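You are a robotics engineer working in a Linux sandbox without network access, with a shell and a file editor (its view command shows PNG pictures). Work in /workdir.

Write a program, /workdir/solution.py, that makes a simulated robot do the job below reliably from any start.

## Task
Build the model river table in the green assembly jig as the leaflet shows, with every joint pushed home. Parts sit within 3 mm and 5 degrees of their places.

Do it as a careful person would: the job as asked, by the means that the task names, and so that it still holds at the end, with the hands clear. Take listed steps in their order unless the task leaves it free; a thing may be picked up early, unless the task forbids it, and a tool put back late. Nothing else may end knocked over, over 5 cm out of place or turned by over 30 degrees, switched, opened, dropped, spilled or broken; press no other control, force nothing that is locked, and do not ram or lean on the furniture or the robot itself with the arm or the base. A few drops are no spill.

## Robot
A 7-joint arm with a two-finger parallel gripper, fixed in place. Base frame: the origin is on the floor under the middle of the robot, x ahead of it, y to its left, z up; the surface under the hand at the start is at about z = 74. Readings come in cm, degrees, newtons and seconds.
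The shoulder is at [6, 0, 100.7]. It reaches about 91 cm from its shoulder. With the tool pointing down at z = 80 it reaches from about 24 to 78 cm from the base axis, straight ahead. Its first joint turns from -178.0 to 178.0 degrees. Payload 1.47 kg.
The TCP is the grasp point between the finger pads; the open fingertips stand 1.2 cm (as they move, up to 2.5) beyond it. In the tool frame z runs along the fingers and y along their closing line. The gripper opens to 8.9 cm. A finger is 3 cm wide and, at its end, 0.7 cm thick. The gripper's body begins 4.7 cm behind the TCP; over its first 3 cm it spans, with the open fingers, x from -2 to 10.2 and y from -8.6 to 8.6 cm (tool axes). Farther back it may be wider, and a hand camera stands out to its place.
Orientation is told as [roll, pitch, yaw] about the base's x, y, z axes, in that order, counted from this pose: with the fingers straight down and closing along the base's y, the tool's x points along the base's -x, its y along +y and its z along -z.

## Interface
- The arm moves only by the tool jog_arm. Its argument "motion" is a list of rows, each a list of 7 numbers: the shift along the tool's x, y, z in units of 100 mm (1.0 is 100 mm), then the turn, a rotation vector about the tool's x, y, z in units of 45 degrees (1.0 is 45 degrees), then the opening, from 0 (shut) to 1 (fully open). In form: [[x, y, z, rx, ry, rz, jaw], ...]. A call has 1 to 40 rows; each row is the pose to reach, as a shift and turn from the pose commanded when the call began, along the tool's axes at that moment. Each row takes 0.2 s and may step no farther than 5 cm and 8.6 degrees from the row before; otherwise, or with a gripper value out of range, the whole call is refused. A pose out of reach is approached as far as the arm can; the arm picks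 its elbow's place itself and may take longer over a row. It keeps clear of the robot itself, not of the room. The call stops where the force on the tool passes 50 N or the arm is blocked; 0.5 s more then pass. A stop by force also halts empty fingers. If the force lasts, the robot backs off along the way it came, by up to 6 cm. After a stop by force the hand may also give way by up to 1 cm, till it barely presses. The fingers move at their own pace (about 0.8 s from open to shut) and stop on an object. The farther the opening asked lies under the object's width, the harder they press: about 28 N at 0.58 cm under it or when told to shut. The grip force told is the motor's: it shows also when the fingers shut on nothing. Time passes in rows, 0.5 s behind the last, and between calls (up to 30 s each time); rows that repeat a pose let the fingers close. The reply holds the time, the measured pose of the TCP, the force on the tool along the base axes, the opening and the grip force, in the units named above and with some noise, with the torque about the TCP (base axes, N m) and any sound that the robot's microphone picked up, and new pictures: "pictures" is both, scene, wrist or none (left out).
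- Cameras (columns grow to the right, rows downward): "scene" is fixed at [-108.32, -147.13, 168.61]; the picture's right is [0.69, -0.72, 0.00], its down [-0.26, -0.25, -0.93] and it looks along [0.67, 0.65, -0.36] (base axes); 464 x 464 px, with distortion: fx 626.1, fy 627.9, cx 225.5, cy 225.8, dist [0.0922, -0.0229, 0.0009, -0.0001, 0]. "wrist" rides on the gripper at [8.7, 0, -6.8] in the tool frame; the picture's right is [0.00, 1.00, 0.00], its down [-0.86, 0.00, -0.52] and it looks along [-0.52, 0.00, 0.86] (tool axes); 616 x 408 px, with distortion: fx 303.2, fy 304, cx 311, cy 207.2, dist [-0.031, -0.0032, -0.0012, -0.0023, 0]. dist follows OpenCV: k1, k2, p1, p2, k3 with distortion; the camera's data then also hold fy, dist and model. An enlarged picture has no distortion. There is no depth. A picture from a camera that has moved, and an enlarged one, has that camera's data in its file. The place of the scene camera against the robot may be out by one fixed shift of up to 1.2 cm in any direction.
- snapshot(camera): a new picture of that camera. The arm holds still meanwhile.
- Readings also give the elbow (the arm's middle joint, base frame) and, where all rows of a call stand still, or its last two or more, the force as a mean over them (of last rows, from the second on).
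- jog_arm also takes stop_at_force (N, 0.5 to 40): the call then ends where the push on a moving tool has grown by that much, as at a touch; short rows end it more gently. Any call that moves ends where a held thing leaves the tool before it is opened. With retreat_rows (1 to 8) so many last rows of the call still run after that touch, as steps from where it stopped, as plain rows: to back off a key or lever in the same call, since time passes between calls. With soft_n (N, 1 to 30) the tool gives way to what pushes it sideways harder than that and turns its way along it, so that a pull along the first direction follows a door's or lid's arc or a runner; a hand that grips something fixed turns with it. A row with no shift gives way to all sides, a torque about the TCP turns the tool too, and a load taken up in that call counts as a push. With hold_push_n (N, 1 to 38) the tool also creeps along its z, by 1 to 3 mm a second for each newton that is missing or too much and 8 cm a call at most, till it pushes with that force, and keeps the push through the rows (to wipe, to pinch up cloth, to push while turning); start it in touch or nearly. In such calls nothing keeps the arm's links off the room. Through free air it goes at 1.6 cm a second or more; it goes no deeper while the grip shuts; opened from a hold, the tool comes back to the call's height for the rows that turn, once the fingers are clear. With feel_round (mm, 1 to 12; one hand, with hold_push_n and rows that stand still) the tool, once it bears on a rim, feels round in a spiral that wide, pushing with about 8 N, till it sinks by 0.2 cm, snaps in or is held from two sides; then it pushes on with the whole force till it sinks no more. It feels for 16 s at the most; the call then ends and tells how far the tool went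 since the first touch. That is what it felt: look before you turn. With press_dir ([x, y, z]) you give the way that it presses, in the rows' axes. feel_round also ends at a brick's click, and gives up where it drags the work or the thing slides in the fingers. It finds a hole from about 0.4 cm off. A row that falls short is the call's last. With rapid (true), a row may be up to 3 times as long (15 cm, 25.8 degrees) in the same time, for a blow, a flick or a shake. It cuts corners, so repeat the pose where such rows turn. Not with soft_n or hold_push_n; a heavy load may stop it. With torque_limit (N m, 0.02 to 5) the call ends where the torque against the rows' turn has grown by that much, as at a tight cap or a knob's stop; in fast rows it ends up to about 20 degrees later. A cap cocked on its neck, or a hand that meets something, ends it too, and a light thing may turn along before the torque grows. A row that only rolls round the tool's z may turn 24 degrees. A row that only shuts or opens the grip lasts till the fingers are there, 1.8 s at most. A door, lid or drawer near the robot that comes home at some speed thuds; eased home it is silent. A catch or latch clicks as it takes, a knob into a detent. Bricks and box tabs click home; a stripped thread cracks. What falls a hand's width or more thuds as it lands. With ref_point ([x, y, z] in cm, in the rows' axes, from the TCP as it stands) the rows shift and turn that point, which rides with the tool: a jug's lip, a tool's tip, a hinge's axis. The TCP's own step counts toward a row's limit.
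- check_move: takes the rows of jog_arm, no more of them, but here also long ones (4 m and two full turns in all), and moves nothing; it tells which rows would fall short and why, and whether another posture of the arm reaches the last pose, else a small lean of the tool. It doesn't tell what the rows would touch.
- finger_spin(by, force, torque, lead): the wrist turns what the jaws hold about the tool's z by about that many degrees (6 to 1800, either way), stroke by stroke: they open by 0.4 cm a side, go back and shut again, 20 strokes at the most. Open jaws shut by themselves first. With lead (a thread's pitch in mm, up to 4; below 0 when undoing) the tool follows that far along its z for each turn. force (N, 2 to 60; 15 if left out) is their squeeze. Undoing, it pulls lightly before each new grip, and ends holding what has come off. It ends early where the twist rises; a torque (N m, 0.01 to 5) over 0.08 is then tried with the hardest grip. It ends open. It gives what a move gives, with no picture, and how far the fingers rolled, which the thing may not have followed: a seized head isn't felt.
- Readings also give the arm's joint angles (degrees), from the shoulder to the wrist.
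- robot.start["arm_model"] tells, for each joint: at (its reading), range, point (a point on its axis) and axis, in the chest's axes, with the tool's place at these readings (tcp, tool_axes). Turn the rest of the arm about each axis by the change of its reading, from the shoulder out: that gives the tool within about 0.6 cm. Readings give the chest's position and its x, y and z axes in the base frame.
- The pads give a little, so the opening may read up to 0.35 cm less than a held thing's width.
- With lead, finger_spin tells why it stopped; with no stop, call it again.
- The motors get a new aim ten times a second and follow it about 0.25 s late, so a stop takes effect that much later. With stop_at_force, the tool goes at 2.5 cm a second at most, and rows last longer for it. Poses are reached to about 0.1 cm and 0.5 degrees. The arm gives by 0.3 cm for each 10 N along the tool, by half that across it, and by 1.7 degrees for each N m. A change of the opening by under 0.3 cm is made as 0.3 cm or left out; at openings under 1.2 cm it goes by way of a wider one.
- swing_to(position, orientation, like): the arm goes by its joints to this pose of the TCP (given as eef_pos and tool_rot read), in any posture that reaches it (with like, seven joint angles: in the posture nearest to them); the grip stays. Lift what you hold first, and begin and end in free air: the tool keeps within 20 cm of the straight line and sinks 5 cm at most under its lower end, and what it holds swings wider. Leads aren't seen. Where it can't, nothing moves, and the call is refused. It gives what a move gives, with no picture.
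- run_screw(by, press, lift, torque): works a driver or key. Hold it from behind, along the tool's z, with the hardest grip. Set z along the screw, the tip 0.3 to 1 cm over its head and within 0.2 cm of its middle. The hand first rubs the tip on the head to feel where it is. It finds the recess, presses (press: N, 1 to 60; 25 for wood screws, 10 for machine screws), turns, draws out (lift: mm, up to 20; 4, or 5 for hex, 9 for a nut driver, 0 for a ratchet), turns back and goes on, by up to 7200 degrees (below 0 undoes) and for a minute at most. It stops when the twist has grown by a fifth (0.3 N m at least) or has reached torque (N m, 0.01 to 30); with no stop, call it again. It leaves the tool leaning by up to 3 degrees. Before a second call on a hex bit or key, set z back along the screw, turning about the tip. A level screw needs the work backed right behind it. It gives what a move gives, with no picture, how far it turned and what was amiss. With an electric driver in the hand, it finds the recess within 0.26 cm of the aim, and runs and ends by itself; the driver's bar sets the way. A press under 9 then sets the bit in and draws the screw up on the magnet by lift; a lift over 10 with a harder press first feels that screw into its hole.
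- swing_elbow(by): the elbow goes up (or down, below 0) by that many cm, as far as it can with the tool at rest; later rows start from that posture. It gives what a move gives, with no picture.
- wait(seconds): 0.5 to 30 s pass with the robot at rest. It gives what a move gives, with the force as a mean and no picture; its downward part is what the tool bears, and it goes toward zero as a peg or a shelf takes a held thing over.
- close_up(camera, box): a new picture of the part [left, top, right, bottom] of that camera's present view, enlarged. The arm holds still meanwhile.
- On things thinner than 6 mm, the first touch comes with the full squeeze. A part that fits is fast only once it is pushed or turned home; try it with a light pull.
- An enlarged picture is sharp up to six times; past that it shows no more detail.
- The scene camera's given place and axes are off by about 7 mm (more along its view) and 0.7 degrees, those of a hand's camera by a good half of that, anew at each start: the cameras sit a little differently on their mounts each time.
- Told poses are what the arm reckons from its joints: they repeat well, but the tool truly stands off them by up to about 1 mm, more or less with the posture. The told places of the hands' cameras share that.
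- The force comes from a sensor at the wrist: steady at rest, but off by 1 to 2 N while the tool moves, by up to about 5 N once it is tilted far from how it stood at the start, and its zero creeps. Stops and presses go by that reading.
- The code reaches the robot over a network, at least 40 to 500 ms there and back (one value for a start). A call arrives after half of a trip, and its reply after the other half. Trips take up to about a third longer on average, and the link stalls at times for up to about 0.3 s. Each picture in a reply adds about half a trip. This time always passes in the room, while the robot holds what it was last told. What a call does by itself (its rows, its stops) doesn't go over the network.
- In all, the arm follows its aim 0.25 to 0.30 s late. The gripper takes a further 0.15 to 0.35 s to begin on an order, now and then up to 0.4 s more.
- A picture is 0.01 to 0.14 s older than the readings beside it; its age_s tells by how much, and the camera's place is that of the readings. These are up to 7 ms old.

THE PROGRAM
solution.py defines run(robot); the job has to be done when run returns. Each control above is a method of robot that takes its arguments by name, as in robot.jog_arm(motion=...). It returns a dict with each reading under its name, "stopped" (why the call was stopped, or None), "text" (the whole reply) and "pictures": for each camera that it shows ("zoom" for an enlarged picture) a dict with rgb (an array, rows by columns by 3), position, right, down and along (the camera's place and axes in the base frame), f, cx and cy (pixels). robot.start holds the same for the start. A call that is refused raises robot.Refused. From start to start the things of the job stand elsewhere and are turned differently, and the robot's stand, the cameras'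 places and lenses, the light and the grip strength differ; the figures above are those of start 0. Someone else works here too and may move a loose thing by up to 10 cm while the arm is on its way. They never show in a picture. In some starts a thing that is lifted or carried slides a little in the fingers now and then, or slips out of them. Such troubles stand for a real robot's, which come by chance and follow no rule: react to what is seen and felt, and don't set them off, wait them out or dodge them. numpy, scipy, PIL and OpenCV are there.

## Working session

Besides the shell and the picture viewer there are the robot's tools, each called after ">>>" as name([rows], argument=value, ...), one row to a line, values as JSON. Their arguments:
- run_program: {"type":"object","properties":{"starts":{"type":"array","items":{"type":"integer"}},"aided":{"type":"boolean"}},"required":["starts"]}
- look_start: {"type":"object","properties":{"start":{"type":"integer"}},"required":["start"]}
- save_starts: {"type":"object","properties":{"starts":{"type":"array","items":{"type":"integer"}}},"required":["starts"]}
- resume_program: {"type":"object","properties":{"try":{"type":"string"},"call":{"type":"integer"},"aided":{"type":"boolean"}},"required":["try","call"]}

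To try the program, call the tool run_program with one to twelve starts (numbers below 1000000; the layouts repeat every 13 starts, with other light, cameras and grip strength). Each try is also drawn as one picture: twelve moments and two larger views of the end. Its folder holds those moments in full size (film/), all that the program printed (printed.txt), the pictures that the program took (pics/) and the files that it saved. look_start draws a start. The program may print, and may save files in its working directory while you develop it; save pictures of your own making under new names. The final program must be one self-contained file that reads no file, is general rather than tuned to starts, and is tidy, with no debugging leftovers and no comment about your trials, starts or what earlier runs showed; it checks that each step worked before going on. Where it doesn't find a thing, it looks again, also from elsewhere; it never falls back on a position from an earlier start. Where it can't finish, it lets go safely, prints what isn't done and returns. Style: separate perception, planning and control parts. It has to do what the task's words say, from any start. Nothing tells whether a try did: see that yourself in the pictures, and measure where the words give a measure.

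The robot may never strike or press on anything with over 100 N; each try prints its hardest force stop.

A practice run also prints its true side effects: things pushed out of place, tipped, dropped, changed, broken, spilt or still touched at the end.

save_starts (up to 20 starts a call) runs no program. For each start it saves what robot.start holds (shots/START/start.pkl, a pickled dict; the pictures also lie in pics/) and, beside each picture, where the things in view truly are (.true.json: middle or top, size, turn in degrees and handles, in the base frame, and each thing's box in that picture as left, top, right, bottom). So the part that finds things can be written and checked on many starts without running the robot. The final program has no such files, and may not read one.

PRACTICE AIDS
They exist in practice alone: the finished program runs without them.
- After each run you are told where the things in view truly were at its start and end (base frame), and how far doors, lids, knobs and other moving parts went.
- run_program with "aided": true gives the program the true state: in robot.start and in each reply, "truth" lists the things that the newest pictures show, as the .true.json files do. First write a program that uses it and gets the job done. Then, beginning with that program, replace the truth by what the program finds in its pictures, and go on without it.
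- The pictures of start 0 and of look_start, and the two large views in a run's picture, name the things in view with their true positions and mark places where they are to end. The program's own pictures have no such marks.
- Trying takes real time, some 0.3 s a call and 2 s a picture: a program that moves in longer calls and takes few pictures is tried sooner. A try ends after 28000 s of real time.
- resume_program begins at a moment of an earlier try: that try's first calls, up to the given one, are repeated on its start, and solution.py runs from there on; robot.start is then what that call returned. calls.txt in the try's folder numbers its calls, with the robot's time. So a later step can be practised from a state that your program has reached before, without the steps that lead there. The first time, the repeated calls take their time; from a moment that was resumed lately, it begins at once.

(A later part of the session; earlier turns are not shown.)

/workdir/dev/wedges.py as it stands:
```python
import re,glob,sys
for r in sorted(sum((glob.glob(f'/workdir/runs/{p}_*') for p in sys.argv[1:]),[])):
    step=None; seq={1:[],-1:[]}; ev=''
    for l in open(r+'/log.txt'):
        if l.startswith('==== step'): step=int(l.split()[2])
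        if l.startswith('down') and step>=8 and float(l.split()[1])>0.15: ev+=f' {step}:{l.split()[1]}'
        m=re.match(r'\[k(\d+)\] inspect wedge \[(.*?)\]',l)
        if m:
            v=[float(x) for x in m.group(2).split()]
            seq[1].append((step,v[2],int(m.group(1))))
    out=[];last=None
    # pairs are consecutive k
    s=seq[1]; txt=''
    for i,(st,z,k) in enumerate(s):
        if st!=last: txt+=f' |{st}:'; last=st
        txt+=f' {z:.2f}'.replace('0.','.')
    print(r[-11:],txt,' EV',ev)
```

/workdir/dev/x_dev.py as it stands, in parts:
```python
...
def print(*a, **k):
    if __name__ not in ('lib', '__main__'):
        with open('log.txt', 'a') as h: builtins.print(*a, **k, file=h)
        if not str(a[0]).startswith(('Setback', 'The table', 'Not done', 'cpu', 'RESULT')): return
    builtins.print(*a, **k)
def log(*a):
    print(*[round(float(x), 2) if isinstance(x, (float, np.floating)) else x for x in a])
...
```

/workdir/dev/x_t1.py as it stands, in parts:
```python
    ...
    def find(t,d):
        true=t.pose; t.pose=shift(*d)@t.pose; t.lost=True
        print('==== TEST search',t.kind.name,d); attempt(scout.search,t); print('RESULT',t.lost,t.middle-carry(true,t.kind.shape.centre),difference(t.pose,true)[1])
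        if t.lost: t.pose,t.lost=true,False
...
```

```bash
cd /workdir; cat src/10_models.py src/15_kinds.py; cat dev/wtab.py; cat dev/x_dev.py dev/x_state.py; cat dev/mk.sh
```

```text
# ======================================================================================
# Models: the parts, the jig and the hand. A part's x runs along it, z up from its foot.
# ======================================================================================

class Shape:
    """A solid made of convex pieces, with sample points on its sharp edges."""

    def __init__(self, pieces, spans, circles=(), spacing=0.2):
        hulls = [ConvexHull(piece) for piece in pieces]
        self.pieces = [hull.points[hull.vertices] for hull in hulls]
        self.planes = [np.unique(hull.equations.round(7), axis=0) for hull in hulls]
        self.boxes = spans if isinstance(spans, Boxes) else Boxes.spanning(spans)
        self.vertices = np.concatenate(self.pieces)
        self.centre = (self.vertices.min(0) + self.vertices.max(0)) / 2
        self.size = np.ptp(self.vertices, axis=0)
        self.spacing = spacing
        self.bases = self._stable_faces()
        points, tangents = self._sharp(*self._sample_edges(hulls))
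        for centre, radius in circles:
            angles = np.linspace(0, 2 * np.pi, 24, endpoint=False)
            spokes = np.c_[np.cos(angles), np.sin(angles), 0 * angles]
            points = np.r_[points, centre + radius * spokes]
            tangents = np.r_[tangents, np.cross([0, 0, 1], spokes)]
        self.points, self.tangents = points, tangents

    def _stable_faces(self):
        """The outward normals of the faces on which the solid can rest."""
        planes = np.unique(ConvexHull(self.vertices).equations.round(6), axis=0)
        normals, offsets, middle = planes[:, :3], planes[:, 3], self.filling(1000, np.random.default_rng(0)).mean(0)
        under = middle - normals * (normals @ middle + offsets)[:, None]
        return normals[(under @ normals.T + offsets < 1e-3).all(1)]

    def _sample_edges(self, hulls):
        points, tangents = [], []
        for hull in hulls:
            for face, neighbours in enumerate(hull.neighbors):
                for corner, other in enumerate(neighbours):
                    if other < face or hull.equations[face, :3] @ hull.equations[other, :3] > 0.95:
                        continue
                    start, end = hull.points[np.delete(hull.simplices[face], corner)]
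                    count = int(round(np.linalg.norm(end - start) / self.spacing))
                    for k in range(count):
                        points.append(start + (end - start) * (k + 0.5) / count)
                        tangents.append(unit(end - start))
        return np.array(points), np.array(tangents)

    def _sharp(self, points, tangents):
        """Leaves out the seams between pieces, where the solid fills half or all of a small ring."""
        first = unit(np.cross(tangents, [0.31, 0.53, 0.79]))
        second = np.cross(tangents, first)
        angles = np.linspace(0, 2 * np.pi, 72, endpoint=False)[:, None]
        ring = points[:, None] + 0.01 * (np.cos(angles) * first[:, None] + np.sin(angles) * second[:, None])
        inside = np.zeros(ring.shape[:2], bool)
        for piece, planes in zip(self.pieces, self.planes):
            near = ((points > piece.min(0) - 0.02) & (points < piece.max(0) + 0.02)).all(1)
            inside[near] |= (ring[near] @ planes[:, :3].T + planes[:, 3] < 1e-6).all(2)
        filled = inside.mean(1)
        keep = (np.abs(filled - 0.5) > 0.05) & (filled < 0.95)
        _, distinct = np.unique(points[keep].round(3), axis=0, return_index=True)
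        return points[keep][distinct], tangents[keep][distinct]

    def filling(self, count, random):
        """Points spread through the solid."""
        points = self.centre + self.size * random.uniform(-0.5, 0.5, (8 * count, 3))
        return points[np.any([(points @ planes[:, :3].T + planes[:, 3] < 0).all(1) for planes in self.planes], axis=0)][:count]

    def hide(self, eye, points):
        """Which of the points the solid hides from the eye; both in the shape's own frame."""
        hidden = np.zeros(len(points), bool)
        rays = eye - points
        least = 0.012 / np.linalg.norm(rays, axis=1)
        for planes in self.planes:
            rate = rays @ planes[:, :3].T + 1e-12
            when = -(points @ planes[:, :3].T + planes[:, 3] + 1e-3) / rate
            enter = np.where(rate < 0, when, 0.0).max(1)
            leave = np.where(rate > 0, when, 1.0).min(1)
            hidden |= leave - np.maximum(enter, 0.0) > least
        return hidden


def strip(left, right, low, high, left_top=None, right_top=None, chamfer=0.0):
    """Convex pieces between two lines in plan; the top lines, if given, make a chamfer."""
    levels = [(left, low), (right, low), (left, high - chamfer), (right, high - chamfer),
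              (left if left_top is None else left_top, high), (right if right_top is None else right_top, high)]
    return [np.array([[*line[k], z] for line, z in levels for k in (i, i + 1)]) for i in range(len(left) - 1)]


def rectangle(x0, x1, half, inset=0.0):
    x0, x1, half = x0 + inset, x1 - inset, half - inset
    return [(x0, -half), (x1, -half), (x1, half), (x0, half), (x0, -half)]


def block(x0, x1, half, low, high, chamfer=0.0):
    levels = ((0.0, low), (0.0, high - chamfer), (chamfer, high))
    return [np.array([[x, y, z] for inset, z in levels for x, y in rectangle(x0, x1, half, inset)])]


def frame(outer, hole, low, high, chamfer=0.0, open_end=False):
    """A block with a rectangular hole; an open end, towards -x, is left without a chamfer."""
    top = rectangle(outer[0] - chamfer * open_end, *outer[1:], chamfer)
    return strip(rectangle(*outer), rectangle(*hole), low, high, top, rectangle(*hole, -chamfer), chamfer)


def plate(profile, half):
    return [np.array([[x, y, z] for x, z in profile for y in (-half, half)])]


def peg(x, radius, low, high):
    angles = np.linspace(0, 2 * np.pi, 24, endpoint=False)
    return [np.array([[x + radius * np.cos(a), radius * np.sin(a), z] for a in angles for z in (low, high)])]


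def mirrored(pieces, axis=0):
    flip = np.where(np.arange(3) == axis, -1, 1)
    return list(pieces) + [np.array(piece) * flip for piece in pieces]


TRESTLE = 9.5                   # from the jig's middle to each foot, leg and bearer
MORTISE = (1.37, 2.83, 0.63)
DOWEL = 5.2
JIG_PLATE = 0.9
JIG_SCREWS = np.array([[x, y, 0.05] for x in (-4.5, 4.5) for y in (-6.6, 6.6)])
RIVER_BANK = CubicSpline(np.arange(-15, 15.1, 1.5),
                         [2.74, 2.70, 2.40, 1.93, 1.47, 1.12, 0.99, 1.11, 1.43, 1.82, 2.17,
                          2.40, 2.49, 2.46, 2.39, 2.30, 2.19, 2.07, 1.91, 1.68, 1.40])
BANK_STEPS = np.linspace(-15, 15, 41)
BANK_SPANS = np.linspace(-15, 15, 21)


def foot_shape():
    half = (plate([(3.6, 1.2), (6, 1.2), (6, 1.6), (3.6, 2.54)], 1.3)
            + frame((0.83, 3.6, 1.3), MORTISE, 1.2, 2.6, 0.06))
    return Shape(block(-6, 6, 1.3, 0, 1.2) + mirrored(half),
                 [[(-6, -1.3, 0), (6, 1.3, 1.6)], [(-4.8, -1.3, 1.6), (4.8, 1.3, 2.6)]])


def rail_shape():
    pieces = block(-12, 12, 0.8, 0.7, 2.05, 0.04) + block(-8.15, 8.15, 0.8, 0, 0.7)
    return Shape(pieces + mirrored(block(10.85, 12, 0.8, 0, 0.7)), [[(-12, -0.8, 0), (12, 0.8, 2.05)]])


def leg_shape():
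    half = (block(1.4, 2.8, 0.6, 0, 1.35) + plate([(0.83, 4.3), (2.8, 4.3), (2.8, 9.8), (0.91, 9.8), (0.83, 9.72)], 0.6)
            + block(1.4, 2.8, 0.6, 9.8, 11.38, 0.05) + plate([(2.8, 5.4), (4.7, 9.1), (4.7, 9.8), (2.8, 9.8)], 0.6))
    spans = [[(0.83, -0.6, 4.3), (2.8, 0.6, 9.85)], [(2.8, -0.6, 6.2), (4.7, 0.6, 9.85)],
             [(1.4, -0.6, 9.85), (2.8, 0.6, 11.35)], [(1.4, -0.6, 0), (2.8, 0.6, 1.35)]]
    return Shape(block(-2.8, 2.8, 0.6, 1.35, 4.3) + mirrored(half),
                 [[(-2.8, -0.6, 1.35), (2.8, 0.6, 4.3)]] + mirrored(spans))


def stretcher_shape():
    end = strip(rectangle(8.87, 13.5, 0.8), rectangle(10.03, 11.15, 0.39), 0, 2.2, None, rectangle(10.05, 11.53, 0.39), 2.2)
    return Shape(block(-8.87, 8.87, 1.2, 0, 2.2) + mirrored(end),
                 [[(-8.87, -1.2, 0), (8.87, 1.2, 2.2)], [(-13.5, -0.8, 0), (13.5, 0.8, 2.2)]])


def wedge_shape():
    return Shape(plate([(-0.5, 0), (0.5, 0), (0.85, 5.2), (-0.85, 5.2)], 0.35),
                 [[(-0.85, -0.35, 0), (0.85, 0.35, 5.2)]], spacing=0.1)


def bearer_shape():
    half = frame((0, 6.8, 1.3), MORTISE, 0, 1.6, 0.06, open_end=True) + peg(DOWEL, 0.39, 1.6, 3.1)
    rims = [((x, 0, z), radius) for x in (-DOWEL, DOWEL) for z, radius in ((3.1, 0.4), (3.2, 0.3))]
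    pegs = mirrored([[(DOWEL - 0.4, -0.4, 1.6), (DOWEL + 0.4, 0.4, 3.2)]])
    return Shape(mirrored(half), [[(-6.8, -1.3, 0), (6.8, 1.3, 1.6)]] + pegs, rims)


def bank_spans(lower, upper):
    return [[(a, min(lower(a), lower(b)), 0), (b, max(upper(a), upper(b)), 1.6)]
            for a, b in zip(BANK_SPANS, BANK_SPANS[1:])]


def walnut_shape():
    """Its origin lies midway between its two holes."""
    def live_edge(x):
        return RIVER_BANK(x) + 0.05 - DOWEL
    straight, live = np.c_[BANK_STEPS, np.full(len(BANK_STEPS), 2.2)], np.c_[BANK_STEPS, live_edge(BANK_STEPS)]
    pieces = strip(straight, live, 0, 1.6, None, live + [0, 0.12], 0.12)
    holes = [((x, 0, 1.6), 0.44) for x in (-TRESTLE, TRESTLE)]
    return Shape(pieces, bank_spans(live_edge, lambda x: 2.2), holes, spacing=0.25)


def river_shape():
    pieces = strip(np.c_[BANK_STEPS, RIVER_BANK(BANK_STEPS)], np.c_[BANK_STEPS, -RIVER_BANK(-BANK_STEPS)], 0, 1.6)
    return Shape(pieces, bank_spans(lambda x: -RIVER_BANK(-x), RIVER_BANK), spacing=0.25)


def jig_shape():
    """Its origin lies in the middle of the plate's top."""
    def wall(half, start, end):
        return [(TRESTLE - half, start), (TRESTLE - half, end), (TRESTLE + half, end), (TRESTLE + half, start)]
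    pocket = strip(wall(2.55, 3, 7.25), wall(1.35, 3, 6.05), 0, 0.6, wall(2.43, 3.12, 7.13), wall(1.47, 3.12, 6.17), 0.12)
    walls = mirrored(mirrored([[(TRESTLE - 2.55, 3, 0), (TRESTLE + 2.55, 7.25, 0.6)]]), 1)
    return Shape(block(-14, 14, 8, -JIG_PLATE, 0) + mirrored(mirrored(pocket), 1),
                 [[(-14, -8, -JIG_PLATE), (14, 8, 0)]] + walls, spacing=0.3)


def holder_shape():
    return Shape(block(-10, 10, 4, 0, 2), [[(-10, -4, 0), (10, 4, 2)]], spacing=0.3)


def leaflet_shape():
    """Its origin lies in the middle of its lower edge; it leans back towards +y."""
    board = np.array([[x, y + back, z] for x in (-21, 21) for y, z in ((0, 0), (13.4, 26.5)) for back in (0, 0.3)])
    slab = Boxes.spanning([[(-21, 0, 0), (21, 6, 29.7)]]).at(turn(x=-26.8))
    return Shape([board], Boxes.joined([slab, Boxes.spanning([[(-21, 11, 0), (21, 19.3, 21)]])]), spacing=0.6)


FULL_GAP = 8.89
FINGERS_DOWN = make_pose(rotation=np.diag([-1.0, 1.0, -1.0]))
CAMERA_MOUNT = make_pose((8.649, 0, -6.762), Rotation.from_euler("xyz", [-31.137, 0, 90], degrees=True).as_matrix())


def fingertip(gap):
    """How far the fingertips stand beyond the TCP at this opening."""
    return np.sqrt(5.5 ** 2 - (gap / 2 - 0.895) ** 2) - 3.004


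def finger_boxes(gap):
    pad, tip = gap / 2, fingertip(gap)
    return Boxes.spanning(mirrored([[(-1.55, pad, tip - 3.9), (1.55, pad + 0.7, tip)],
                                    [(-0.85, pad, tip - 3.9), (0.85, pad + 1.35, tip - 0.75)],
                                    [(-1.5, pad, -6), (1.5, pad + 2.0, tip - 3.9)],
                                    [(-0.9, pad, -6), (0.9, pad + 3.0, tip - 4.6)],
                                    [(-0.9, pad, -9), (0.9, min(pad + 5.3, 8.9), tip - 5.3)]], 1))


PALM = Boxes.spanning([[(-2.3, -5.2, -8), (3.3, 5.2, -4.7)], [(-4, -5.2, -16), (4, 5.2, -8)],
                       [(-5.9, -1.8, -12.4), (-3, 1.8, -8.1)], [(-4.2, -4.2, -30), (4.2, 4.2, -16)],
                       [(-1.1, -5.8, -18.4), (1.1, 5.8, -16.2)]])
CAMERA_BODY = Boxes.spanning([[(7.6, -1.8, -10.3), (11.2, 1.8, -6.3)], [(3.5, -1.2, -13.2), (8.8, 1.2, -8.8)]])


def hand_boxes(gap):
    return Boxes.joined([finger_boxes(gap), PALM.grown(0.2), CAMERA_BODY.grown(0.3)])


@dataclass(frozen=True, eq=False)
class Kind:
    name: str
    shape: Shape
    material: str
    symmetric: bool = True      # the same after half a turn about its z


FOOT = Kind("foot", foot_shape(), "cherry")
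RAIL = Kind("foot rail", rail_shape(), "cherry")
LEG = Kind("leg", leg_shape(), "maple")
STRETCHER = Kind("stretcher", stretcher_shape(), "maple")
WEDGE = Kind("wedge", wedge_shape(), "padauk")
BEARER = Kind("bearer", bearer_shape(), "cherry")
WALNUT = Kind("walnut half", walnut_shape(), "walnut", symmetric=False)
RIVER = Kind("river", river_shape(), "resin")
JIG = Kind("jig", jig_shape(), "green")
HOLDER = Kind("slotted block", holder_shape(), "oak")
LEAFLET = Kind("leaflet", leaflet_shape(), "paper", symmetric=False)
BENCH = 74.0


import re,glob,sys,numpy as np
from scipy.spatial.transform import Rotation as R
f=lambda s:np.array(s.replace(',',' ').split(),float)
rows=[]
for r in sorted(sum((glob.glob(f'/workdir/runs/{p}_*') for p in sys.argv[1:]),[])):
    L=open(r+'/log.txt').read().split('==== ')
    for blk in L:
        if not re.match(r'step [67] wedge',blk) or 'wedge down True' not in blk: continue
        ov=re.findall(r'wedge over (\S+) \S+ \[(.*?)\].*?wedge down (\w+) \[(.*?)\]',blk,re.S)
        ins=re.findall(r'inspect wedge \[(.*?)\]',blk)
        if not ins: continue
        o,a,_,b=ov[-1]; a,b=f(a),f(b)
        tilt=lambda v:np.degrees(R.from_rotvec(v[3:],degrees=True).as_matrix()[0,2])*np.sign(v[0])
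        side=lambda v:np.degrees(R.from_rotvec(v[3:],degrees=True).as_matrix()[1,2])
        floors=[abs(f(x[3])[0]) for x in ov[:-1] if 5.4<f(x[3])[2]<5.8]
        z=f(ins[0])[2]
        rows.append((z,f"{r[-11:]} {blk[5]} n{len(ov)} out {float(o):5.2f} tipx {abs(a[0]):.2f}->{abs(b[0]):.2f} z {b[2]:.2f} tilt {tilt(a):.1f}->{tilt(b):.1f} side {side(b):4.1f} y {b[1]:5.2f} floors {floors} first {z:.2f} then {[float(f(i)[2]) for i in ins[1:4]]}"))
for _,s in sorted(rows): print(s.replace('np.float64',''))
_N = [0, 0]
import builtins
def print(*a, **k):
    if __name__ not in ('lib', '__main__'):
        with open('log.txt', 'a') as h: builtins.print(*a, **k, file=h)
        if not str(a[0]).startswith(('Setback', 'The table', 'Not done', 'cpu', 'RESULT')): return
    builtins.print(*a, **k)
def log(*a):
    print(*[round(float(x), 2) if isinstance(x, (float, np.floating)) else x for x in a])
def keep(tag, thing, world, shots, fit):
    _N[0] += 1
    if tag == 'inspect' and shots is _LAST[0]: shots = _LAST[1]
    else: _LAST[:] = [shots, _N[0]]
    dump(dict(thing=thing, pose=fit.pose, world=world, shots=shots), f'k{_N[0]:03d}_{tag}_{thing.kind.name.replace(" ", "")}.pkl', world)
    print(f'[k{_N[0]}]', end=' ')
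_LAST = [None, 0]
_CALLS = [0]
class Counting:
    def __init__(self, robot): self._r = robot
    def __getattr__(self, n):
        v = getattr(self._r, n)
        if n in ('jog_arm', 'swing_to', 'close_up', 'snapshot', 'check_move', 'wait'):
            def f(**k):
                r = v(**k)
                _CALLS[0] += 1
                return r
            return f
        return v
def checkpoint(job):
    dump(job, f'c{_CALLS[0]:04d}.pkl', job.world, job.hand.arm.robot)
    print(f'[c{_CALLS[0]}]')
RESUME = None
_run, _Job = run, Job
def run(robot):
    global Job
    robot = Counting(robot)
    if RESUME:
        job = undump(RESUME, robot); job.hand.arm.reading = robot.start; a = vars(job.hand.arm); a.setdefault('zero_errors', np.zeros(7)); a.setdefault('told_aim', a.pop('aim', None)); _CALLS[0] = int(RESUME[-8:-4])
        def Job(robot):
            global Job
            Job = _Job
            return job
    _Job.SETBACKS = 7
    _run(robot)
    import resource; print('cpu', round(time.process_time()), 'MB', resource.getrusage(0).ru_maxrss//1024)


import pickle, os, sys, time, traceback, types
np.set_printoptions(precision=2, suppress=True, linewidth=200)
KINDS = {k.name: k for k in (FOOT, RAIL, LEG, STRETCHER, WEDGE, BEARER, WALNUT, RIVER, JIG, HOLDER, LEAFLET)}
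_G = globals()
class _P(pickle.Pickler):
    def persistent_id(self, o):
        if isinstance(o, Kind): return ('kind', o.name)
        if o is getattr(self, 'robot', self): return ('robot',)
        if isinstance(o, type) and _G.get(o.__name__) is o and o.__module__ == _G['__name__']: return ('class', o.__name__)
        if isinstance(o, Step): return ('step', self.steps.index(o))
        if isinstance(o, dict) and 'eef_pos' in o: return ('reading', [(k, v) for k, v in o.items() if k in ('eef_pos', 'tool_rot', 'finger_gap', 'time_s', 'contact_force')])
        if isinstance(o, Shot): return ('shot', {k: v for k, v in vars(o).items() if k != '_blurred'})
class _U(pickle.Unpickler):
    def persistent_load(self, i):
        if i[0] == 'shot':
            s = Shot.__new__(Shot); s.__dict__.update(i[1]); s._blurred = {}; return s
        return {'kind': lambda: KINDS[i[1]], 'robot': lambda: self.robot, 'class': lambda: _G[i[1]], 'step': lambda: self.steps[i[1]], 'reading': lambda: dict(i[1])}[i[0]]()
def dump(obj, f, world, robot=None):
    with open(f, 'wb') as h:
        p = _P(h); p.steps = world.steps
        if robot is not None: p.robot = robot
        p.dump(obj)
def undump(f, robot=None):
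    u = _U(open(f, 'rb')); u.robot = robot; u.steps = leaflet_steps(); return u.load()
#!/bin/bash
# mk.sh [checkpoint]
cd /workdir; dev/build.sh dev/x_state.py dev/x_dev.py
[ -n "$1" ] && sed -i "s#^RESUME = None#RESUME = '/workdir/runs/$1.pkl'#" solution.py
grep -n '^RESUME' solution.py
```

```bash
cd /workdir; python3 dev/wtab.py 043 041 | cut -c1-200; python3 dev/wedges.py 043 | cut -c1-250
```

```text
043_start74 6 n3 out -0.12 tipx 10.61->10.66 z 5.19 tilt 3.8->3.5 side -0.1 y  0.01 floors [(10.52), (10.54)] first -0.17 then [-0.43]
041_start65 7 n2 out -0.15 tipx 10.56->10.61 z 5.28 tilt 2.9->2.9 side  0.1 y  0.11 floors [(10.49)] first -0.16 then [0.45, -0.13, 0.1]
043_start81 7 n4 out -0.08 tipx 10.56->10.60 z 5.29 tilt 3.5->3.5 side -0.2 y -0.01 floors [(10.53), (10.55)] first -0.13 then [0.23, -0.15, 0.15]
041_start63 7 n3 out -0.11 tipx 10.50->10.51 z 5.23 tilt 3.8->3.8 side -0.2 y  0.05 floors [] first -0.02 then [0.39, -0.04, 0.07]
041_start69 6 n2 out -0.15 tipx 10.41->10.44 z 5.32 tilt 3.4->3.4 side  0.1 y -0.04 floors [(10.4)] first 0.03 then [0.04]
043_start82 6 n1 out -0.19 tipx 10.53->10.50 z 5.24 tilt 3.0->3.0 side -0.3 y  0.03 floors [] first 0.14 then [0.14]
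043_start78 7 n3 out -0.12 tipx 10.56->10.54 z 5.27 tilt 3.1->3.1 side -0.6 y -0.07 floors [(10.49), (10.51)] first 0.15 then [-0.02, 0.39, -0.05]
041_start72 7 n2 out -0.15 tipx 10.52->10.53 z 5.25 tilt 3.1->3.1 side  0.0 y -0.01 floors [(10.53)] first 0.16 then [0.07, 0.23, 0.07]
043_start80 6 n1 out -0.19 tipx 10.47->10.51 z 5.25 tilt 3.3->3.3 side -0.2 y  0.04 floors [] first 0.19 then [0.12]
041_start67 7 n4 out -0.08 tipx 10.60->10.63 z 5.28 tilt 3.1->3.1 side -0.2 y  0.17 floors [(10.55), (10.54)] first 0.20 then [0.06, 0.29, 0.02]
041_start69 7 n3 out -0.11 tipx 10.58->10.57 z 5.27 tilt 3.3->3.3 side  0.0 y  0.02 floors [(10.49)] first 0.22 then [0.06, -0.21, 0.04]
043_start77 7 n4 out -0.12 tipx 10.56->10.57 z 5.21 tilt 3.6->3.6 side  0.1 y  0.07 floors [(10.54), (10.52)] first 0.22 then [0.12, 0.33, 0.1]
041_start66 7 n3 out -0.12 tipx 10.55->10.58 z 5.27 tilt 3.5->3.5 side -0.1 y -0.05 floors [(10.52), (10.5)] first 0.23 then [-0.03, 0.33, -0.04]
041_start70 7 n1 out -0.19 tipx 10.51->10.50 z 5.23 tilt 3.7->3.7 side -0.3 y -0.01 floors [] first 0.24 then [-0.01, 0.38, -0.06]
043_start63 7 n5 out -0.04 tipx 10.62->10.60 z 5.25 tilt 3.7->3.7 side  0.4 y -0.03 floors [(10.51), (10.51), (10.52)] first 0.24 then [0.13, 0.28, 0.07]
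043_start76 7 n3 out -0.12 tipx 10.56->10.57 z 5.30 tilt 3.1->3.1 side -0.0 y -0.01 floors [(10.5), (10.54)] first 0.24 then [0.11, 0.33, 0.08]
043_start81 6 n2 out -0.15 tipx 10.51->10.51 z 5.21 tilt 2.8->2.8 side -0.1 y  0.03 floors [(10.42)] first 0.24 then [0.25]
043_start79 6 n7 out  0.03 tipx 10.74->10.73 z 5.32 tilt 3.3->3.3 side  0.3 y  0.07 floors [(10.53), (10.58), (10.64), (10.67), (10.73)] first 0.28 then [0.24]
041_start71 7 n4 out -0.08 tipx 10.56->10.59 z 5.24 tilt 3.6->3.6 side  0.7 y -0.06 floors [(10.53), (10.52), (10.55)] first 0.35 then [0.11, 0.33, 0.0]
043_start62 6 n8 out  0.06 tipx 10.67->10.72 z 5.21 tilt 3.9->3.8 side  0.1 y -0.10 floors [(10.54), (10.54), (10.58), (10.62), (10.62), (10.65), (10.67)] first 0.36 then [0.32]
043_start63 6 n5 out -0.05 tipx 10.62->10.66 z 5.25 tilt 3.7->3.7 side -0.0 y  0.15 floors [(10.45), (10.54), (10.56), (10.61)] first 0.36 then [0.39]
043_start80 7 n4 out -0.08 tipx 10.62->10.62 z 5.30 tilt 3.4->3.4 side  0.6 y -0.00 floors [(10.54), (10.51), (10.58)] first 0.36 then [0.09, 0.05, 0.05]
041_start70 6 n1 out -0.19 tipx 10.53->10.55 z 5.23 tilt 3.3->3.3 side -0.2 y -0.03 floors [] first 0.37 then [0.39]
043_start75 6 n5 out -0.05 tipx 10.64->10.64 z 5.23 tilt 3.5->3.5 side -0.6 y  0.06 floors [(10.54), (10.51), (10.57), (10.56)] first 0.37 then [0.33]
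043_start76 6 n4 out -0.08 tipx 10.62->10.66 z 5.20 tilt 3.8->3.8 side -0.0 y  0.00 floors [(10.52), (10.55), (10.59)] first 0.37 then [0.36]
041_start62 7 n4 out -0.08 tipx 10.61->10.62 z 5.18 tilt 3.2->3.2 side -0.5 y  0.18 floors [(10.51), (10.53), (10.59)] first 0.38 then [0.08, -0.05, 0.07]
043_start77 6 n5 out -0.05 tipx 10.68->10.68 z 5.24 tilt 3.2->3.2 side -0.3 y  0.12 floors [(10.54), (10.6), (10.58), (10.62)] first 0.38 then [0.42]
041_start62 6 n7 out  0.02 tipx 10.72->10.72 z 5.26 tilt 3.6->3.6 side -0.1 y  0.05 floors [(10.56), (10.56), (10.63), (10.67), (10.67), (10.69)] first 0.40 then [0.38]
041_start71 6 n4 out -0.08 tipx 10.62->10.60 z 5.24 tilt 3.5->3.5 side -0.1 y -0.01 floors [(10.5), (10.53), (10.55)] first 0.40 then [0.39]
043_start83 6 n1 out -0.19 tipx 10.52->10.56 z 5.24 tilt 3.0->3.0 side -0.1 y  0.02 floors [] first 0.40 then [0.41]
041_start64 6 n13 out  0.13 tipx 10.72->10.67 z 5.28 tilt 3.4->3.4 side -0.2 y  0.11 floors [(10.58), (10.56), (10.58), (10.59), (10.63), (10.61), (10.54), (10.63), (10.66)] first 0.41 then [0.34]
041_start72 6 n4 out -0.08 tipx 10.62->10.66 z 5.25 tilt 3.5->3.5 side  0.5 y  0.08 floors [(10.52), (10.56), (10.61)] first 0.41 then [0.38]
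041_start73 6 n5 out -0.08 tipx 10.65->10.65 z 5.26 tilt 3.8->3.8 side  0.4 y  0.10 floors [(10.5), (10.55), (10.6)] first 0.42 then [0.45]
041_start64 7 n3 out -0.12 tipx 10.57->10.57 z 5.30 tilt 3.2->3.2 side -0.2 y  0.03 floors [(10.46), (10.53)] first 0.43 then [-0.08, 0.16, -0.04]
041_start66 6 n5 out -0.05 tipx 10.71->10.66 z 5.29 tilt 3.2->3.2 side -0.2 y -0.20 floors [(10.52), (10.52), (10.57), (10.61)] first 0.43 then [0.4]
041_start67 6 n5 out -0.05 tipx 10.62->10.62 z 5.23 tilt 3.2->3.2 side  0.0 y  0.03 floors [(10.52), (10.51), (10.56), (10.59)] first 0.43 then [0.4]
041_start68 6 n6 out -0.01 tipx 10.68->10.72 z 5.31 tilt 3.5->3.5 side -0.3 y -0.08 floors [(10.52), (10.59), (10.57), (10.62), (10.65)] first 0.43 then [0.41]
043_start75 7 n2 out -0.15 tipx 10.55->10.57 z 5.28 tilt 3.4->3.4 side -0.4 y -0.00 floors [(10.53)] first 0.43 then [0.05, 0.27, -0.05]
043_start79 7 n3 out -0.12 tipx 10.55->10.59 z 5.27 tilt 3.9->3.9 side -0.1 y  0.15 floors [(10.51), (10.57)] first 0.43 then [0.08, 0.2, 0.05]
043_start78 6 n3 out -0.12 tipx 10.55->10.53 z 5.24 tilt 3.9->3.9 side -0.6 y  0.06 floors [(10.47), (10.52)] first 0.45 then [0.41]
043_start62 7 n4 out -0.08 tipx 10.57->10.57 z 5.27 tilt 3.6->3.6 side  0.5 y  0.13 floors [(10.51), (10.53), (10.53)] first 0.46 then [0.08, 0.09, 0.07]
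041_start63 6 n2 out -0.15 tipx 10.64->10.63 z 5.27 tilt 3.9->3.9 side  0.4 y  0.06 floors [] first 0.47 then [0.49]
041_start73 7 n4 out -0.08 tipx 10.66->10.61 z 5.24 tilt 3.7->3.7 side  0.3 y  0.20 floors [(10.48), (10.6), (10.62)] first 0.50 then [0.08, -0.39, -0.04]
041_start68 7 n10 out  0.14 tipx 10.84->10.73 z 5.31 tilt 3.2->3.2 side -0.4 y  0.12 floors [(10.55), (10.63), (10.7), (10.71), (10.73), (10.75)] first 0.51 then [-0.02, -0.13, -0.02]
043_start74 7 n2 out -0.15 tipx 10.59->10.54 z 5.26 tilt 3.5->3.5 side -0.5 y -0.11 floors [(10.5)] first 0.52 then [0.17, 0.07, -0.4]
041_start65 6 n2 out -0.15 tipx 10.46->10.49 z 5.28 tilt 3.6->3.6 side -0.4 y  0.03 floors [(10.44)] first 0.54 then [0.5]
043_start83 7 n5 out -0.04 tipx 10.61->10.59 z 5.30 tilt 3.3->3.3 side -0.5 y  0.04 floors [(10.45), (10.48), (10.56)] first 0.54 then [-0.08, -0.07, -0.12]
043_start82 7 n2 out -0.15 tipx 10.51->10.58 z 5.28 tilt 3.8->3.8 side  0.1 y  0.02 floors [(10.47)] first 0.55 then [0.05, 0.14, 0.02]
043_start62  |6: .36 .32 |7: .46 .08 .09 .07 |9: .08 -.07 |12: .03 -.09  EV  11:1.41
043_start63  |6: .36 .39 |7: .24 .13 .28 .07 .16 .10 |9: .11 .02 |12: .05 -.01  EV 
043_start74  |6: -.17 -.43 |7: .52 .17 .07 -.40 -.03 |9: -.36 -.01 |12: -.42 -.02  EV 
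043_start75  |6: .37 .33 |7: .43 .05 .27 -.05 .19 .14 |9: .12 -.07 .12 -.08 .09 -.09 |12: .04 -.13  EV 
043_start76  |6: .37 .36 |7: .24 .11 .33 .08 .15 .11 |9: .07 .01 |11: .05 .05 |12: -.02 -.03  EV  8:0.26
043_start77  |6: .38 .42 |7: .22 .12 .33 .10 .21 .14 |9: .09 .04 |12: .07 -.04  EV  11:1.34
043_start78  |6: .45 .41 |7: .15 -.02 .39 -.05 .11 |9: .09 -.07 |12: .02 -.10  EV 
043_start79  |6: .28 .24 |7: .43 .08 .20 .05 .16 .12 |9: -.07 -.01 |12: -.16 -.04  EV  11:1.39
043_start80  |6: .19 .12 |7: .36 .09 .05 .05 |9: -.00 -.03 |12: -.02 -.13  EV 
043_start81  |6: .24 .25 |7: -.13 .23 -.15 .15 .14 |9: .12 -.24 |12: .12 -.32  EV 
043_start82  |6: .14 .14 |7: .55 .05 .14 .02 .13 |9: .17 -.08 |10: .16 -.05 |12: .05 -.09  EV 
043_start83  |6: .40 .41 |7: .54 -.08 -.07 -.12 |9: -.11 -.13 |12: -.19 -.09  EV 
```

```bash
cd /workdir; awk '/==== step 3/,/==== step 8/' runs/043_start74/log.txt | cut -c1-190
```

```text
==== step 3 leg t 368.6
[k17] sight leg [ 0.14 -0.07 -0.02 -0.1  -0.34 -0.17] 0.73 0.61
at grip leg 0.0 2.8 True [ 0.02 -0.04  0.   -0.01  0.15  0.14] 0.74 0.46 [ 0.2  -0.04  0.   -0.05 -0.75 -0.01]
shut 1.22 1.2 26.9 [0.3, 0.2, 0.0]
[k18] hold [-0.03 -0.03 -0.01 -0.11  0.04  0.08] 0.7 0.49
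[k19] hold [-0.01 -0.02 -0.01  0.02  0.05  0.07] 0.73 0.47
hover (0, 0) [ 0.02 -0.02  0.01 -0.13  0.03  0.1 ]
stopped: stopped in row 18: the force on the tool changed by as much as was asked; the commanded pose now lies on the row's line, as far along as the tool got 0.21 0.16 [0.1, -0.1, 0.3] 1.22
down 0.01 [-0.02 -0.03  0.21 -0.12  0.03  0.1 ] [0.1, -0.2, 0.0]
spread [  9.56   0.01   1.24  -0.15   0.36 -89.96] [0.6, 1.3, 0.0]
[k20] inspect leg [ 0.09 -0.01 -0.    0.18  0.   -0.04] 0.68 0.49 238.2 0.01
[c331]
==== step 5 stretcher t 440.4
doubt stretcher [-0.07 -0.06  0.01 -0.   -0.01 -0.03] 0.93 0.27
[k21] sight stretcher [ 0.02 -0.05  0.05  0.03  0.02 -0.03] 0.83 0.45
at grip stretcher 0.0 4.0 True [-0.02  0.01 -0.02  0.1  -0.05  0.01] 0.88 0.67 [ 0.02 -0.04 -0.13 -0.38  0.43 -0.  ]
shut 2.4 2.4 27.9 [0.2, 0.0, 0.9]
[k22] hold [-0.04  0.01  0.03 -0.    0.05  0.01] 0.93 0.76
[k23] hold [-0.01 -0.01  0.01  0.01  0.03  0.05] 0.93 0.73
hover (0, 0) [ 0.01 -0.01  0.01 -0.02  0.09  0.13]
stopped: stopped in row 16: the force on the tool changed by as much as was asked; the commanded pose now lies on the row's line, as far along as the tool got 0.28 0.18 [0.6, 0.3, 0.2] 2.4
down 0.07 [-0.02  0.05  0.27 -0.02  0.18 -0.01] [0.5, 0.4, 0.3]
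spread [-0.05  0.04  5.61 -0.02  0.18  0.09] [0.1, 0.4, 2.6]
[k24] inspect stretcher [-0.17 -0.15 -0.13 -1.2  -0.06  0.14] 0.9 0.38 212.6 0.02
[c402]
[k25] inspect foot [ 0.04  0.01  0.01  0.27 -0.11 -0.04] 0.78 0.7 112.6 0.01
[k26] inspect foot [-0.04  0.01 -0.01  0.01 -0.05  0.28] 0.78 0.71 104.0 0.01
[k27] inspect foot rail [-0.02 -0.01  0.02  0.32 -0.   -0.03] 0.73 0.53 251.4 0.01
[k28] inspect leg [ 0.09 -0.03  0.02  0.13  0.03  0.35] 0.63 0.58 225.6 0.01
[k29] inspect leg [-0.08 -0.02  0.02  0.02  0.1  -0.03] 0.66 0.57 219.6 0.01
[k30] inspect stretcher [-0.07 -0.05  0.04  0.24  0.09  0.11] 0.68 0.41 259.2 0.02
[c432]
==== step 6 wedge t 568.1
[k31] sight wedge [ 0.11  0.04  0.    0.03 -0.07 -0.07] 0.96 0.9
at grip wedge 0.0 2.3 True [ 0.03  0.01 -0.04  0.04 -0.14  0.03] 0.83 0.32 [0.02 0.08 0.   0.88 0.05 0.22]
shut 0.67 0.7 28.7 [0.4, 0.4, -0.3]
[k32] hold [-0.02  0.01 -0.01 -0.01 -0.02 -0.02] 0.81 0.78
[k33] hold [-0.01 -0.   -0.    0.01 -0.02  0.02] 0.9 0.89
slot [0.08 0.03 0.1 ] 0.92 0.88
trim [0.02]
wedge over -0.19 0 [ 10.49   0.02   8.28   5.25   0.08 179.82] [0.4, 0.7, -0.2]
stopped: stopped in row 21: the force on the tool changed by as much as was asked; the commanded pose now lies on the row's line, as far along as the tool got 0.28 0.1 [0.4, 0.8, 0.6] 0.67
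wedge down False [ 10.52   0.07   5.55   5.24   0.08 179.82] [0.5, 1.0, 0.5]
[k34] hold [-0.01 -0.    0.    0.   -0.01  0.01] 0.91 0.89
slot [0.05 0.02 0.09] 0.92 0.9
trim [0.04 0.02]
wedge over -0.15 0 [ 10.52   0.     8.27   5.12   1.18 179.83] [0.5, 0.6, 0.3]
stopped: stopped in row 21: the force on the tool changed by as much as was asked; the commanded pose now lies on the row's line, as far along as the tool got 0.31 0.0 [0.6, 0.7, 0.6] 0.67
wedge down False [ 10.54   0.06   5.55   5.11   1.18 179.83] [0.7, 0.8, 0.2]
[k35] hold [-0.    0.    0.   -0.01 -0.01  0.01] 0.9 0.9
slot [0.02 0.01 0.07] 0.96 0.93
trim [0.03 0.03 0.05 0.04 0.05 0.06 0.08 0.03 0.05 0.07 0.04 0.05 0.05]
wedge over -0.12 0 [  10.61    0.      8.27   -5.91   -0.25 -179.82] [0.6, 0.6, -0.3]
wedge down True [  10.66    0.01    5.19   -5.44    0.22 -179.85] [0.5, 0.8, -0.3]
doubt wedge [-0.06 -0.   -0.43 -0.38  0.02 -1.7 ] 0.64 0.23 21.5 [0.06 0.02 0.03 0.57 1.57 1.64]
[k36] inspect wedge [ 0.11 -0.02 -0.17  0.4   0.77  0.36] 0.48 0.21 44.0 0.03
[c518]
[k37] inspect foot [ 0.04  0.03  0.01  0.63 -0.09  0.43] 0.71 0.6 111.8 0.01
[k38] inspect foot [-0.03  0.06 -0.03  0.39 -0.06  0.38] 0.71 0.63 106.0 0.01
[k39] inspect foot rail [ 0.02  0.01  0.    0.58 -0.13 -0.11] 0.67 0.46 278.4 0.01
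[k40] inspect leg [ 0.07 -0.01  0.02  0.14  0.1   0.43] 0.62 0.53 258.6 0.01
[k41] inspect leg [-0.12  0.01 -0.    0.14 -0.68  0.61] 0.6 0.44 154.2 0.01
[k42] inspect stretcher [ 0.11 -0.05  0.02  0.49  0.01 -0.05] 0.6 0.35 259.0 0.01
[k43] inspect wedge [ 0.06 -0.03 -0.43  0.88  0.74  0.38] 0.67 0.5 28.3 0.02
[c550]
==== step 7 wedge t 749.4
[k44] sight wedge [ 0.13  0.02  0.    0.05 -0.04 -0.18] 0.94 0.85
at grip wedge 1.6 2.3 True [-0.03 -0.06  0.02 -0.06  0.04 -0.17] 0.83 0.56 [ 0.01  0.03 -0.03  0.5   0.06  0.15]
shut 0.67 0.7 27.8 [0.7, 0.5, 0.0]
[k45] hold [-0.   -0.02  0.    0.04 -0.01  0.01] 0.96 0.91
[k46] hold [-0.   -0.01  0.    0.03 -0.01  0.01] 0.94 0.91
slot [-0.02  0.01  0.11] 0.8 0.53
trim [0.01]
wedge over -0.19 0 [-10.54  -0.06   8.26  -0.23  -3.49  -0.19] [0.5, 0.6, -0.2]
stopped: stopped in row 21: the force on the tool changed by as much as was asked; the commanded pose now lies on the row's line, as far along as the tool got 0.3 0.1 [0.5, 0.7, 0.4] 0.67
wedge down False [-10.5   -0.05   5.56  -0.23  -3.59  -0.19] [0.4, 0.8, 0.2]
[k47] hold [ 0.   -0.01  0.    0.01 -0.01  0.01] 0.94 0.91
slot [-0.05  0.01  0.1 ] 0.8 0.56
trim [0.06 0.02]
wedge over -0.15 0 [-10.59  -0.12   8.24   0.54  -3.49  -0.16] [0.6, 0.6, 0.2]
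wedge down True [-10.54  -0.11   5.26   0.54  -3.49  -0.17] [0.6, 0.0, 0.2]
doubt wedge [ 0.01 -0.2   0.52 -0.25 -0.25 -0.27] 0.59 0.37 26.4 [0.03 0.03 0.03 0.86 0.88 1.07]
[k48] inspect wedge [-0.09 -0.13  0.52  0.47  0.43 -0.  ] 0.61 0.33 50.1 0.03
pressed 0.52 -0.4 [0.3, 0.6, 0.8]
[k49] inspect wedge [ 0.01 -0.13  0.17  0.78  1.32  0.19] 0.48 0.4 24.4 0.04
pressed 0.17 -0.08 [0.4, 0.2, 1.0]
[k50] inspect wedge [ 0.08 -0.18  0.07  0.41  1.64  0.17] 0.55 0.37 24.7 0.04
[c654]
[k51] inspect foot [ 0.02  0.03 -0.   -0.02 -0.05  0.22] 0.8 0.73 113.6 0.01
[k52] inspect foot [-0.04  0.01 -0.02  0.06  0.01  0.36] 0.8 0.71 113.2 0.01
[k53] inspect foot rail [-0.02  0.01  0.    0.04 -0.04  0.09] 0.83 0.53 278.0 0.01
[k54] inspect leg [-0.05 -0.01  0.03  0.1  -0.64  0.16] 0.72 0.64 217.4 0.01
[k55] inspect leg [-0.04 -0.02 -0.01  0.01  0.5   0.  ] 0.66 0.58 219.2 0.01
[k56] inspect stretcher [-0.01 -0.05  0.04  1.02 -0.05  0.13] 0.69 0.5 251.6 0.01
[k57] inspect wedge [-0.12 -0.04 -0.4   1.15 -0.09  0.62] 0.67 0.49 19.6 0.02
[k58] inspect wedge [ 0.07 -0.06 -0.03  0.93  1.45  0.82] 0.58 0.34 20.4 0.03
[c683]
==== step 8 bearer t 961.6
```

```bash
cd /workdir; cat > dev/wslot.py <<'E'
import re,glob,sys,numpy as np
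from scipy.spatial.transform import Rotation as R
f=lambda s:np.array(s.replace(',',' ').split(),float)
for want in '67':
  rows=[]
  for r in sorted(sum((glob.glob(f'/workdir/runs/{p}_*') for p in sys.argv[1:]),[])):
    T=open(r+'/log.txt').read()
    cal=re.findall(r'calibration .*\[([^\[]*?)\] \[[^\[]*?\]\n',T)
    J=R.from_rotvec(f(cal[-1])[3:],degrees=True).as_matrix()
    L=T.split('==== ')
    for i,blk in enumerate(L):
        if not re.match(r'step %s wedge'%want,blk) or 'wedge down True' not in blk: continue
        pre=''.join(L[:i])
        st=f(re.findall(r'inspect stretcher \[(.*?)\]',pre)[-1])[0]-0.01
        legs=[f(x)[0] for x in re.findall(r'inspect leg \[(.*?)\]',pre)[-2:]]
        s=1 if want=='6' else -1
        ov=re.findall(r'slot \[(.*?)\].*?wedge down (\w+) \[(.*?)\]',blk,re.S)
        slots=[s*(st+(J.T@f(o[0]))[0]) for o in ov]
        tips=[abs(f(o[2])[0])-10.6 for o in ov]
        ins=[f(x)[2] for x in re.findall(r'inspect wedge \[(.*?)\]',blk)]
        rev=blk[blk.find('inspect stretcher'):] if 'inspect stretcher' in blk else ''
        rv=[f(x)[2] for x in re.findall(r'inspect wedge \[(.*?)\]',rev)][:2]
        w1=[f(x)[2] for x in re.findall(r'inspect wedge \[(.*?)\]',pre)][-1:]
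        if not ins or not rv: continue
        key=(rv[0]-w1[0]) if want=='7' and w1 else ins[0]
        rows.append((key,f"{r[-11:]} key {key:5.2f} first {ins[0]:5.2f} st {s*st:5.2f} leg {s*legs[want=='7']:5.2f} slots {np.round(slots[:6],2)} tip-slot0 {np.round(np.array(tips[:6])-slots[0],2)} last tip-slot {tips[-1]-slots[-1]:.2f}"))
  print(want)
  for _,s in sorted(rows): print(s)
E
python3 dev/wslot.py 041 043; grep -c "relocate wedge" runs/0[34]*/log.txt | grep -v ':0'
```

```text
6
043_start74 key -0.17 first -0.17 st -0.08 leg  0.09 slots [-0.11 -0.1  -0.09] tip-slot0 [0.03 0.05 0.17] last tip-slot 0.15
041_start69 key  0.03 first  0.03 st -0.10 leg -0.04 slots [-0.06 -0.06] tip-slot0 [-0.14 -0.1 ] last tip-slot -0.10
043_start82 key  0.14 first  0.14 st -0.05 leg  0.08 slots [-0.] tip-slot0 [-0.1] last tip-slot -0.10
043_start80 key  0.19 first  0.19 st -0.03 leg  0.07 slots [0.01] tip-slot0 [-0.1] last tip-slot -0.10
043_start81 key  0.24 first  0.24 st -0.02 leg  0.07 slots [-0.03 -0.04] tip-slot0 [-0.15 -0.06] last tip-slot -0.05
043_start79 key  0.28 first  0.28 st -0.04 leg  0.10 slots [-0.01 -0.06 -0.06 -0.04 -0.04 -0.04] tip-slot0 [-0.06 -0.06 -0.01  0.05  0.08  0.14] last tip-slot 0.15
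043_start62 key  0.36 first  0.36 st -0.02 leg  0.10 slots [ 0.   -0.03 -0.03  0.02 -0.03 -0.03] tip-slot0 [-0.06 -0.06 -0.02  0.02  0.02  0.05] last tip-slot 0.14
043_start63 key  0.36 first  0.36 st -0.10 leg  0.09 slots [-0.11 -0.1  -0.11 -0.12 -0.11] tip-slot0 [-0.04  0.05  0.07  0.12  0.17] last tip-slot 0.17
041_start70 key  0.37 first  0.37 st -0.05 leg  0.10 slots [-0.05] tip-slot0 [0.] last tip-slot 0.00
043_start75 key  0.37 first  0.37 st  0.01 leg  0.09 slots [-0.03 -0.03 -0.02 -0.03 -0.03] tip-slot0 [-0.03 -0.06 -0.   -0.01  0.07] last tip-slot 0.07
043_start76 key  0.37 first  0.37 st -0.11 leg  0.11 slots [-0.04 -0.11 -0.1  -0.09] tip-slot0 [-0.04 -0.01  0.03  0.1 ] last tip-slot 0.15
043_start77 key  0.38 first  0.38 st -0.08 leg  0.12 slots [-0.09 -0.05 -0.05 -0.01 -0.09] tip-slot0 [0.03 0.09 0.07 0.11 0.17] last tip-slot 0.17
041_start62 key  0.40 first  0.40 st -0.09 leg  0.10 slots [-0.08 -0.1  -0.04 -0.05 -0.1  -0.1 ] tip-slot0 [0.04 0.04 0.11 0.15 0.15 0.17] last tip-slot 0.14
041_start71 key  0.40 first  0.40 st -0.09 leg  0.09 slots [-0.1  -0.08 -0.03 -0.1 ] tip-slot0 [-0.    0.03  0.05  0.1 ] last tip-slot 0.10
043_start83 key  0.40 first  0.40 st -0.04 leg  0.10 slots [0.02] tip-slot0 [-0.06] last tip-slot -0.06
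041_start64 key  0.41 first  0.41 st -0.12 leg  0.10 slots [-0.13 -0.12 -0.13 -0.12 -0.13 -0.12] tip-slot0 [0.11 0.09 0.11 0.12 0.16 0.14] last tip-slot 0.18
041_start72 key  0.41 first  0.41 st -0.05 leg  0.09 slots [-0.   -0.07 -0.07 -0.07] tip-slot0 [-0.08 -0.04  0.01  0.06] last tip-slot 0.13
041_start73 key  0.42 first  0.42 st -0.05 leg  0.10 slots [-0.   -0.04 -0.04 -0.05 -0.04] tip-slot0 [-0.1   0.   -0.05  0.    0.05] last tip-slot 0.09
041_start66 key  0.43 first  0.43 st -0.04 leg  0.10 slots [-0.04 -0.01 -0.03 -0.03 -0.03] tip-slot0 [-0.04 -0.04  0.01  0.05  0.1 ] last tip-slot 0.09
041_start67 key  0.43 first  0.43 st -0.09 leg  0.08 slots [-0.05 -0.09 -0.09 -0.08 -0.09] tip-slot0 [-0.03 -0.04  0.01  0.04  0.07] last tip-slot 0.11
041_start68 key  0.43 first  0.43 st -0.06 leg  0.09 slots [-0.09 -0.03 -0.07 -0.07 -0.01 -0.07] tip-slot0 [0.01 0.08 0.06 0.11 0.14 0.21] last tip-slot 0.19
043_start78 key  0.45 first  0.45 st -0.07 leg  0.11 slots [-0.07 -0.05 -0.08] tip-slot0 [-0.06 -0.01  0.  ] last tip-slot 0.01
041_start63 key  0.47 first  0.47 st  0.05 leg  0.17 slots [0.05 0.08] tip-slot0 [-0.08 -0.02] last tip-slot -0.05
041_start65 key  0.54 first  0.54 st -0.12 leg  0.04 slots [-0.06 -0.14] tip-slot0 [-0.1  -0.05] last tip-slot 0.03
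7
041_start68 key -0.54 first  0.51 st -0.01 leg  0.10 slots [-0.02  0.03 -0.02 -0.01 -0.05 -0.04] tip-slot0 [-0.06 -0.04  0.01 -0.03  0.05  0.12] last tip-slot 0.18
043_start83 key -0.48 first  0.54 st -0.00 leg  0.04 slots [-0.02 -0.02 -0.04 -0.04 -0.05] tip-slot0 [-0.15 -0.13 -0.1  -0.02  0.01] last tip-slot 0.04
041_start62 key -0.43 first  0.38 st  0.01 leg  0.09 slots [ 0.05 -0.01 -0.   -0.03] tip-slot0 [-0.14 -0.12 -0.06 -0.03] last tip-slot 0.05
041_start69 key -0.25 first  0.22 st  0.09 leg  0.07 slots [0.08 0.08 0.05] tip-slot0 [-0.2  -0.19 -0.11] last tip-slot -0.08
043_start62 key -0.23 first  0.46 st -0.01 leg  0.07 slots [ 0.05 -0.01 -0.01 -0.04] tip-slot0 [-0.14 -0.12 -0.12 -0.08] last tip-slot 0.01
041_start64 key -0.17 first  0.43 st -0.02 leg  0.07 slots [ 0.04 -0.01 -0.04] tip-slot0 [-0.18 -0.11 -0.07] last tip-slot 0.01
041_start73 key -0.17 first  0.50 st -0.05 leg  0.05 slots [-0.03 -0.08 -0.08 -0.04] tip-slot0 [-0.09  0.03  0.05  0.04] last tip-slot 0.05
041_start72 key -0.15 first  0.16 st  0.02 leg  0.09 slots [0. 0.] tip-slot0 [-0.07 -0.07] last tip-slot -0.07
041_start67 key -0.11 first  0.20 st  0.05 leg  0.08 slots [0.03 0.03 0.04 0.03] tip-slot0 [-0.11 -0.08 -0.09  0.  ] last tip-slot 0.00
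043_start63 key -0.11 first  0.24 st -0.01 leg  0.08 slots [ 0.06 -0.01 -0.02 -0.    0.06] tip-slot0 [-0.19 -0.15 -0.15 -0.14 -0.06] last tip-slot -0.06
041_start63 key -0.10 first -0.02 st -0.08 leg  0.02 slots [0.05 0.03 0.04] tip-slot0 [-0.27 -0.16 -0.14] last tip-slot -0.13
043_start77 key -0.09 first  0.22 st -0.01 leg  0.08 slots [ 0.05 -0.02 -0.02 -0.02] tip-slot0 [-0.11 -0.13 -0.08 -0.08] last tip-slot -0.01
041_start66 key -0.07 first  0.23 st -0.03 leg  0.07 slots [ 0.03 -0.03  0.  ] tip-slot0 [-0.11 -0.13 -0.05] last tip-slot -0.02
043_start80 key -0.07 first  0.36 st  0.01 leg  0.10 slots [ 0.04  0.04  0.   -0.01] tip-slot0 [-0.1  -0.13 -0.06 -0.02] last tip-slot 0.03
041_start71 key -0.06 first  0.35 st -0.03 leg  0.06 slots [-0.04 -0.03 -0.02 -0.03] tip-slot0 [-0.03 -0.04 -0.01  0.03] last tip-slot 0.02
043_start75 key -0.06 first  0.43 st -0.02 leg  0.09 slots [-0.03 -0.03] tip-slot0 [-0.04 -0.  ] last tip-slot 0.00
041_start65 key -0.05 first -0.16 st  0.06 leg  0.10 slots [0.17 0.07] tip-slot0 [-0.28 -0.16] last tip-slot -0.06
043_start79 key -0.04 first  0.43 st -0.02 leg  0.07 slots [ 0.02 -0.02 -0.03] tip-slot0 [-0.11 -0.05 -0.03] last tip-slot 0.02
043_start76 key -0.03 first  0.24 st -0.01 leg  0.08 slots [-0.01 -0.02  0.06] tip-slot0 [-0.09 -0.05 -0.02] last tip-slot -0.09
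043_start81 key -0.02 first -0.13 st  0.03 leg  0.07 slots [-0.01  0.03  0.02  0.02] tip-slot0 [-0.09 -0.06 -0.04  0.01] last tip-slot -0.02
043_start78 key -0.02 first  0.15 st  0.02 leg  0.07 slots [0.03 0.03 0.03] tip-slot0 [-0.14 -0.12 -0.09] last tip-slot -0.09
041_start70 key -0.01 first  0.24 st  0.02 leg  0.09 slots [-0.02] tip-slot0 [-0.08] last tip-slot -0.08
043_start82 key  0.00 first  0.55 st -0.02 leg  0.09 slots [-0.04 -0.03] tip-slot0 [-0.09  0.02] last tip-slot 0.01
043_start74 key  0.03 first  0.52 st -0.10 leg  0.12 slots [-0.09 -0.09] tip-slot0 [-0.01  0.03] last tip-slot 0.03
runs/038_start37/log.txt:9
runs/039_start31/log.txt:3
runs/039_start39/log.txt:2
runs/039_start40/log.txt:1
runs/039_start41/log.txt:1
runs/039_start42/log.txt:3
runs/039_start43/log.txt:7
runs/039_start45/log.txt:2
runs/039_start48/log.txt:1
runs/039_start49/log.txt:4
runs/040_start51/log.txt:1
runs/040_start52/log.txt:1
runs/040_start53/log.txt:3
runs/040_start54/log.txt:4
runs/040_start55/log.txt:2
runs/040_start56/log.txt:2
runs/040_start58/log.txt:1
runs/040_start59/log.txt:5
runs/040_start61/log.txt:2
runs/041_start64/log.txt:1
runs/041_start69/log.txt:1
runs/041_start73/log.txt:2
```

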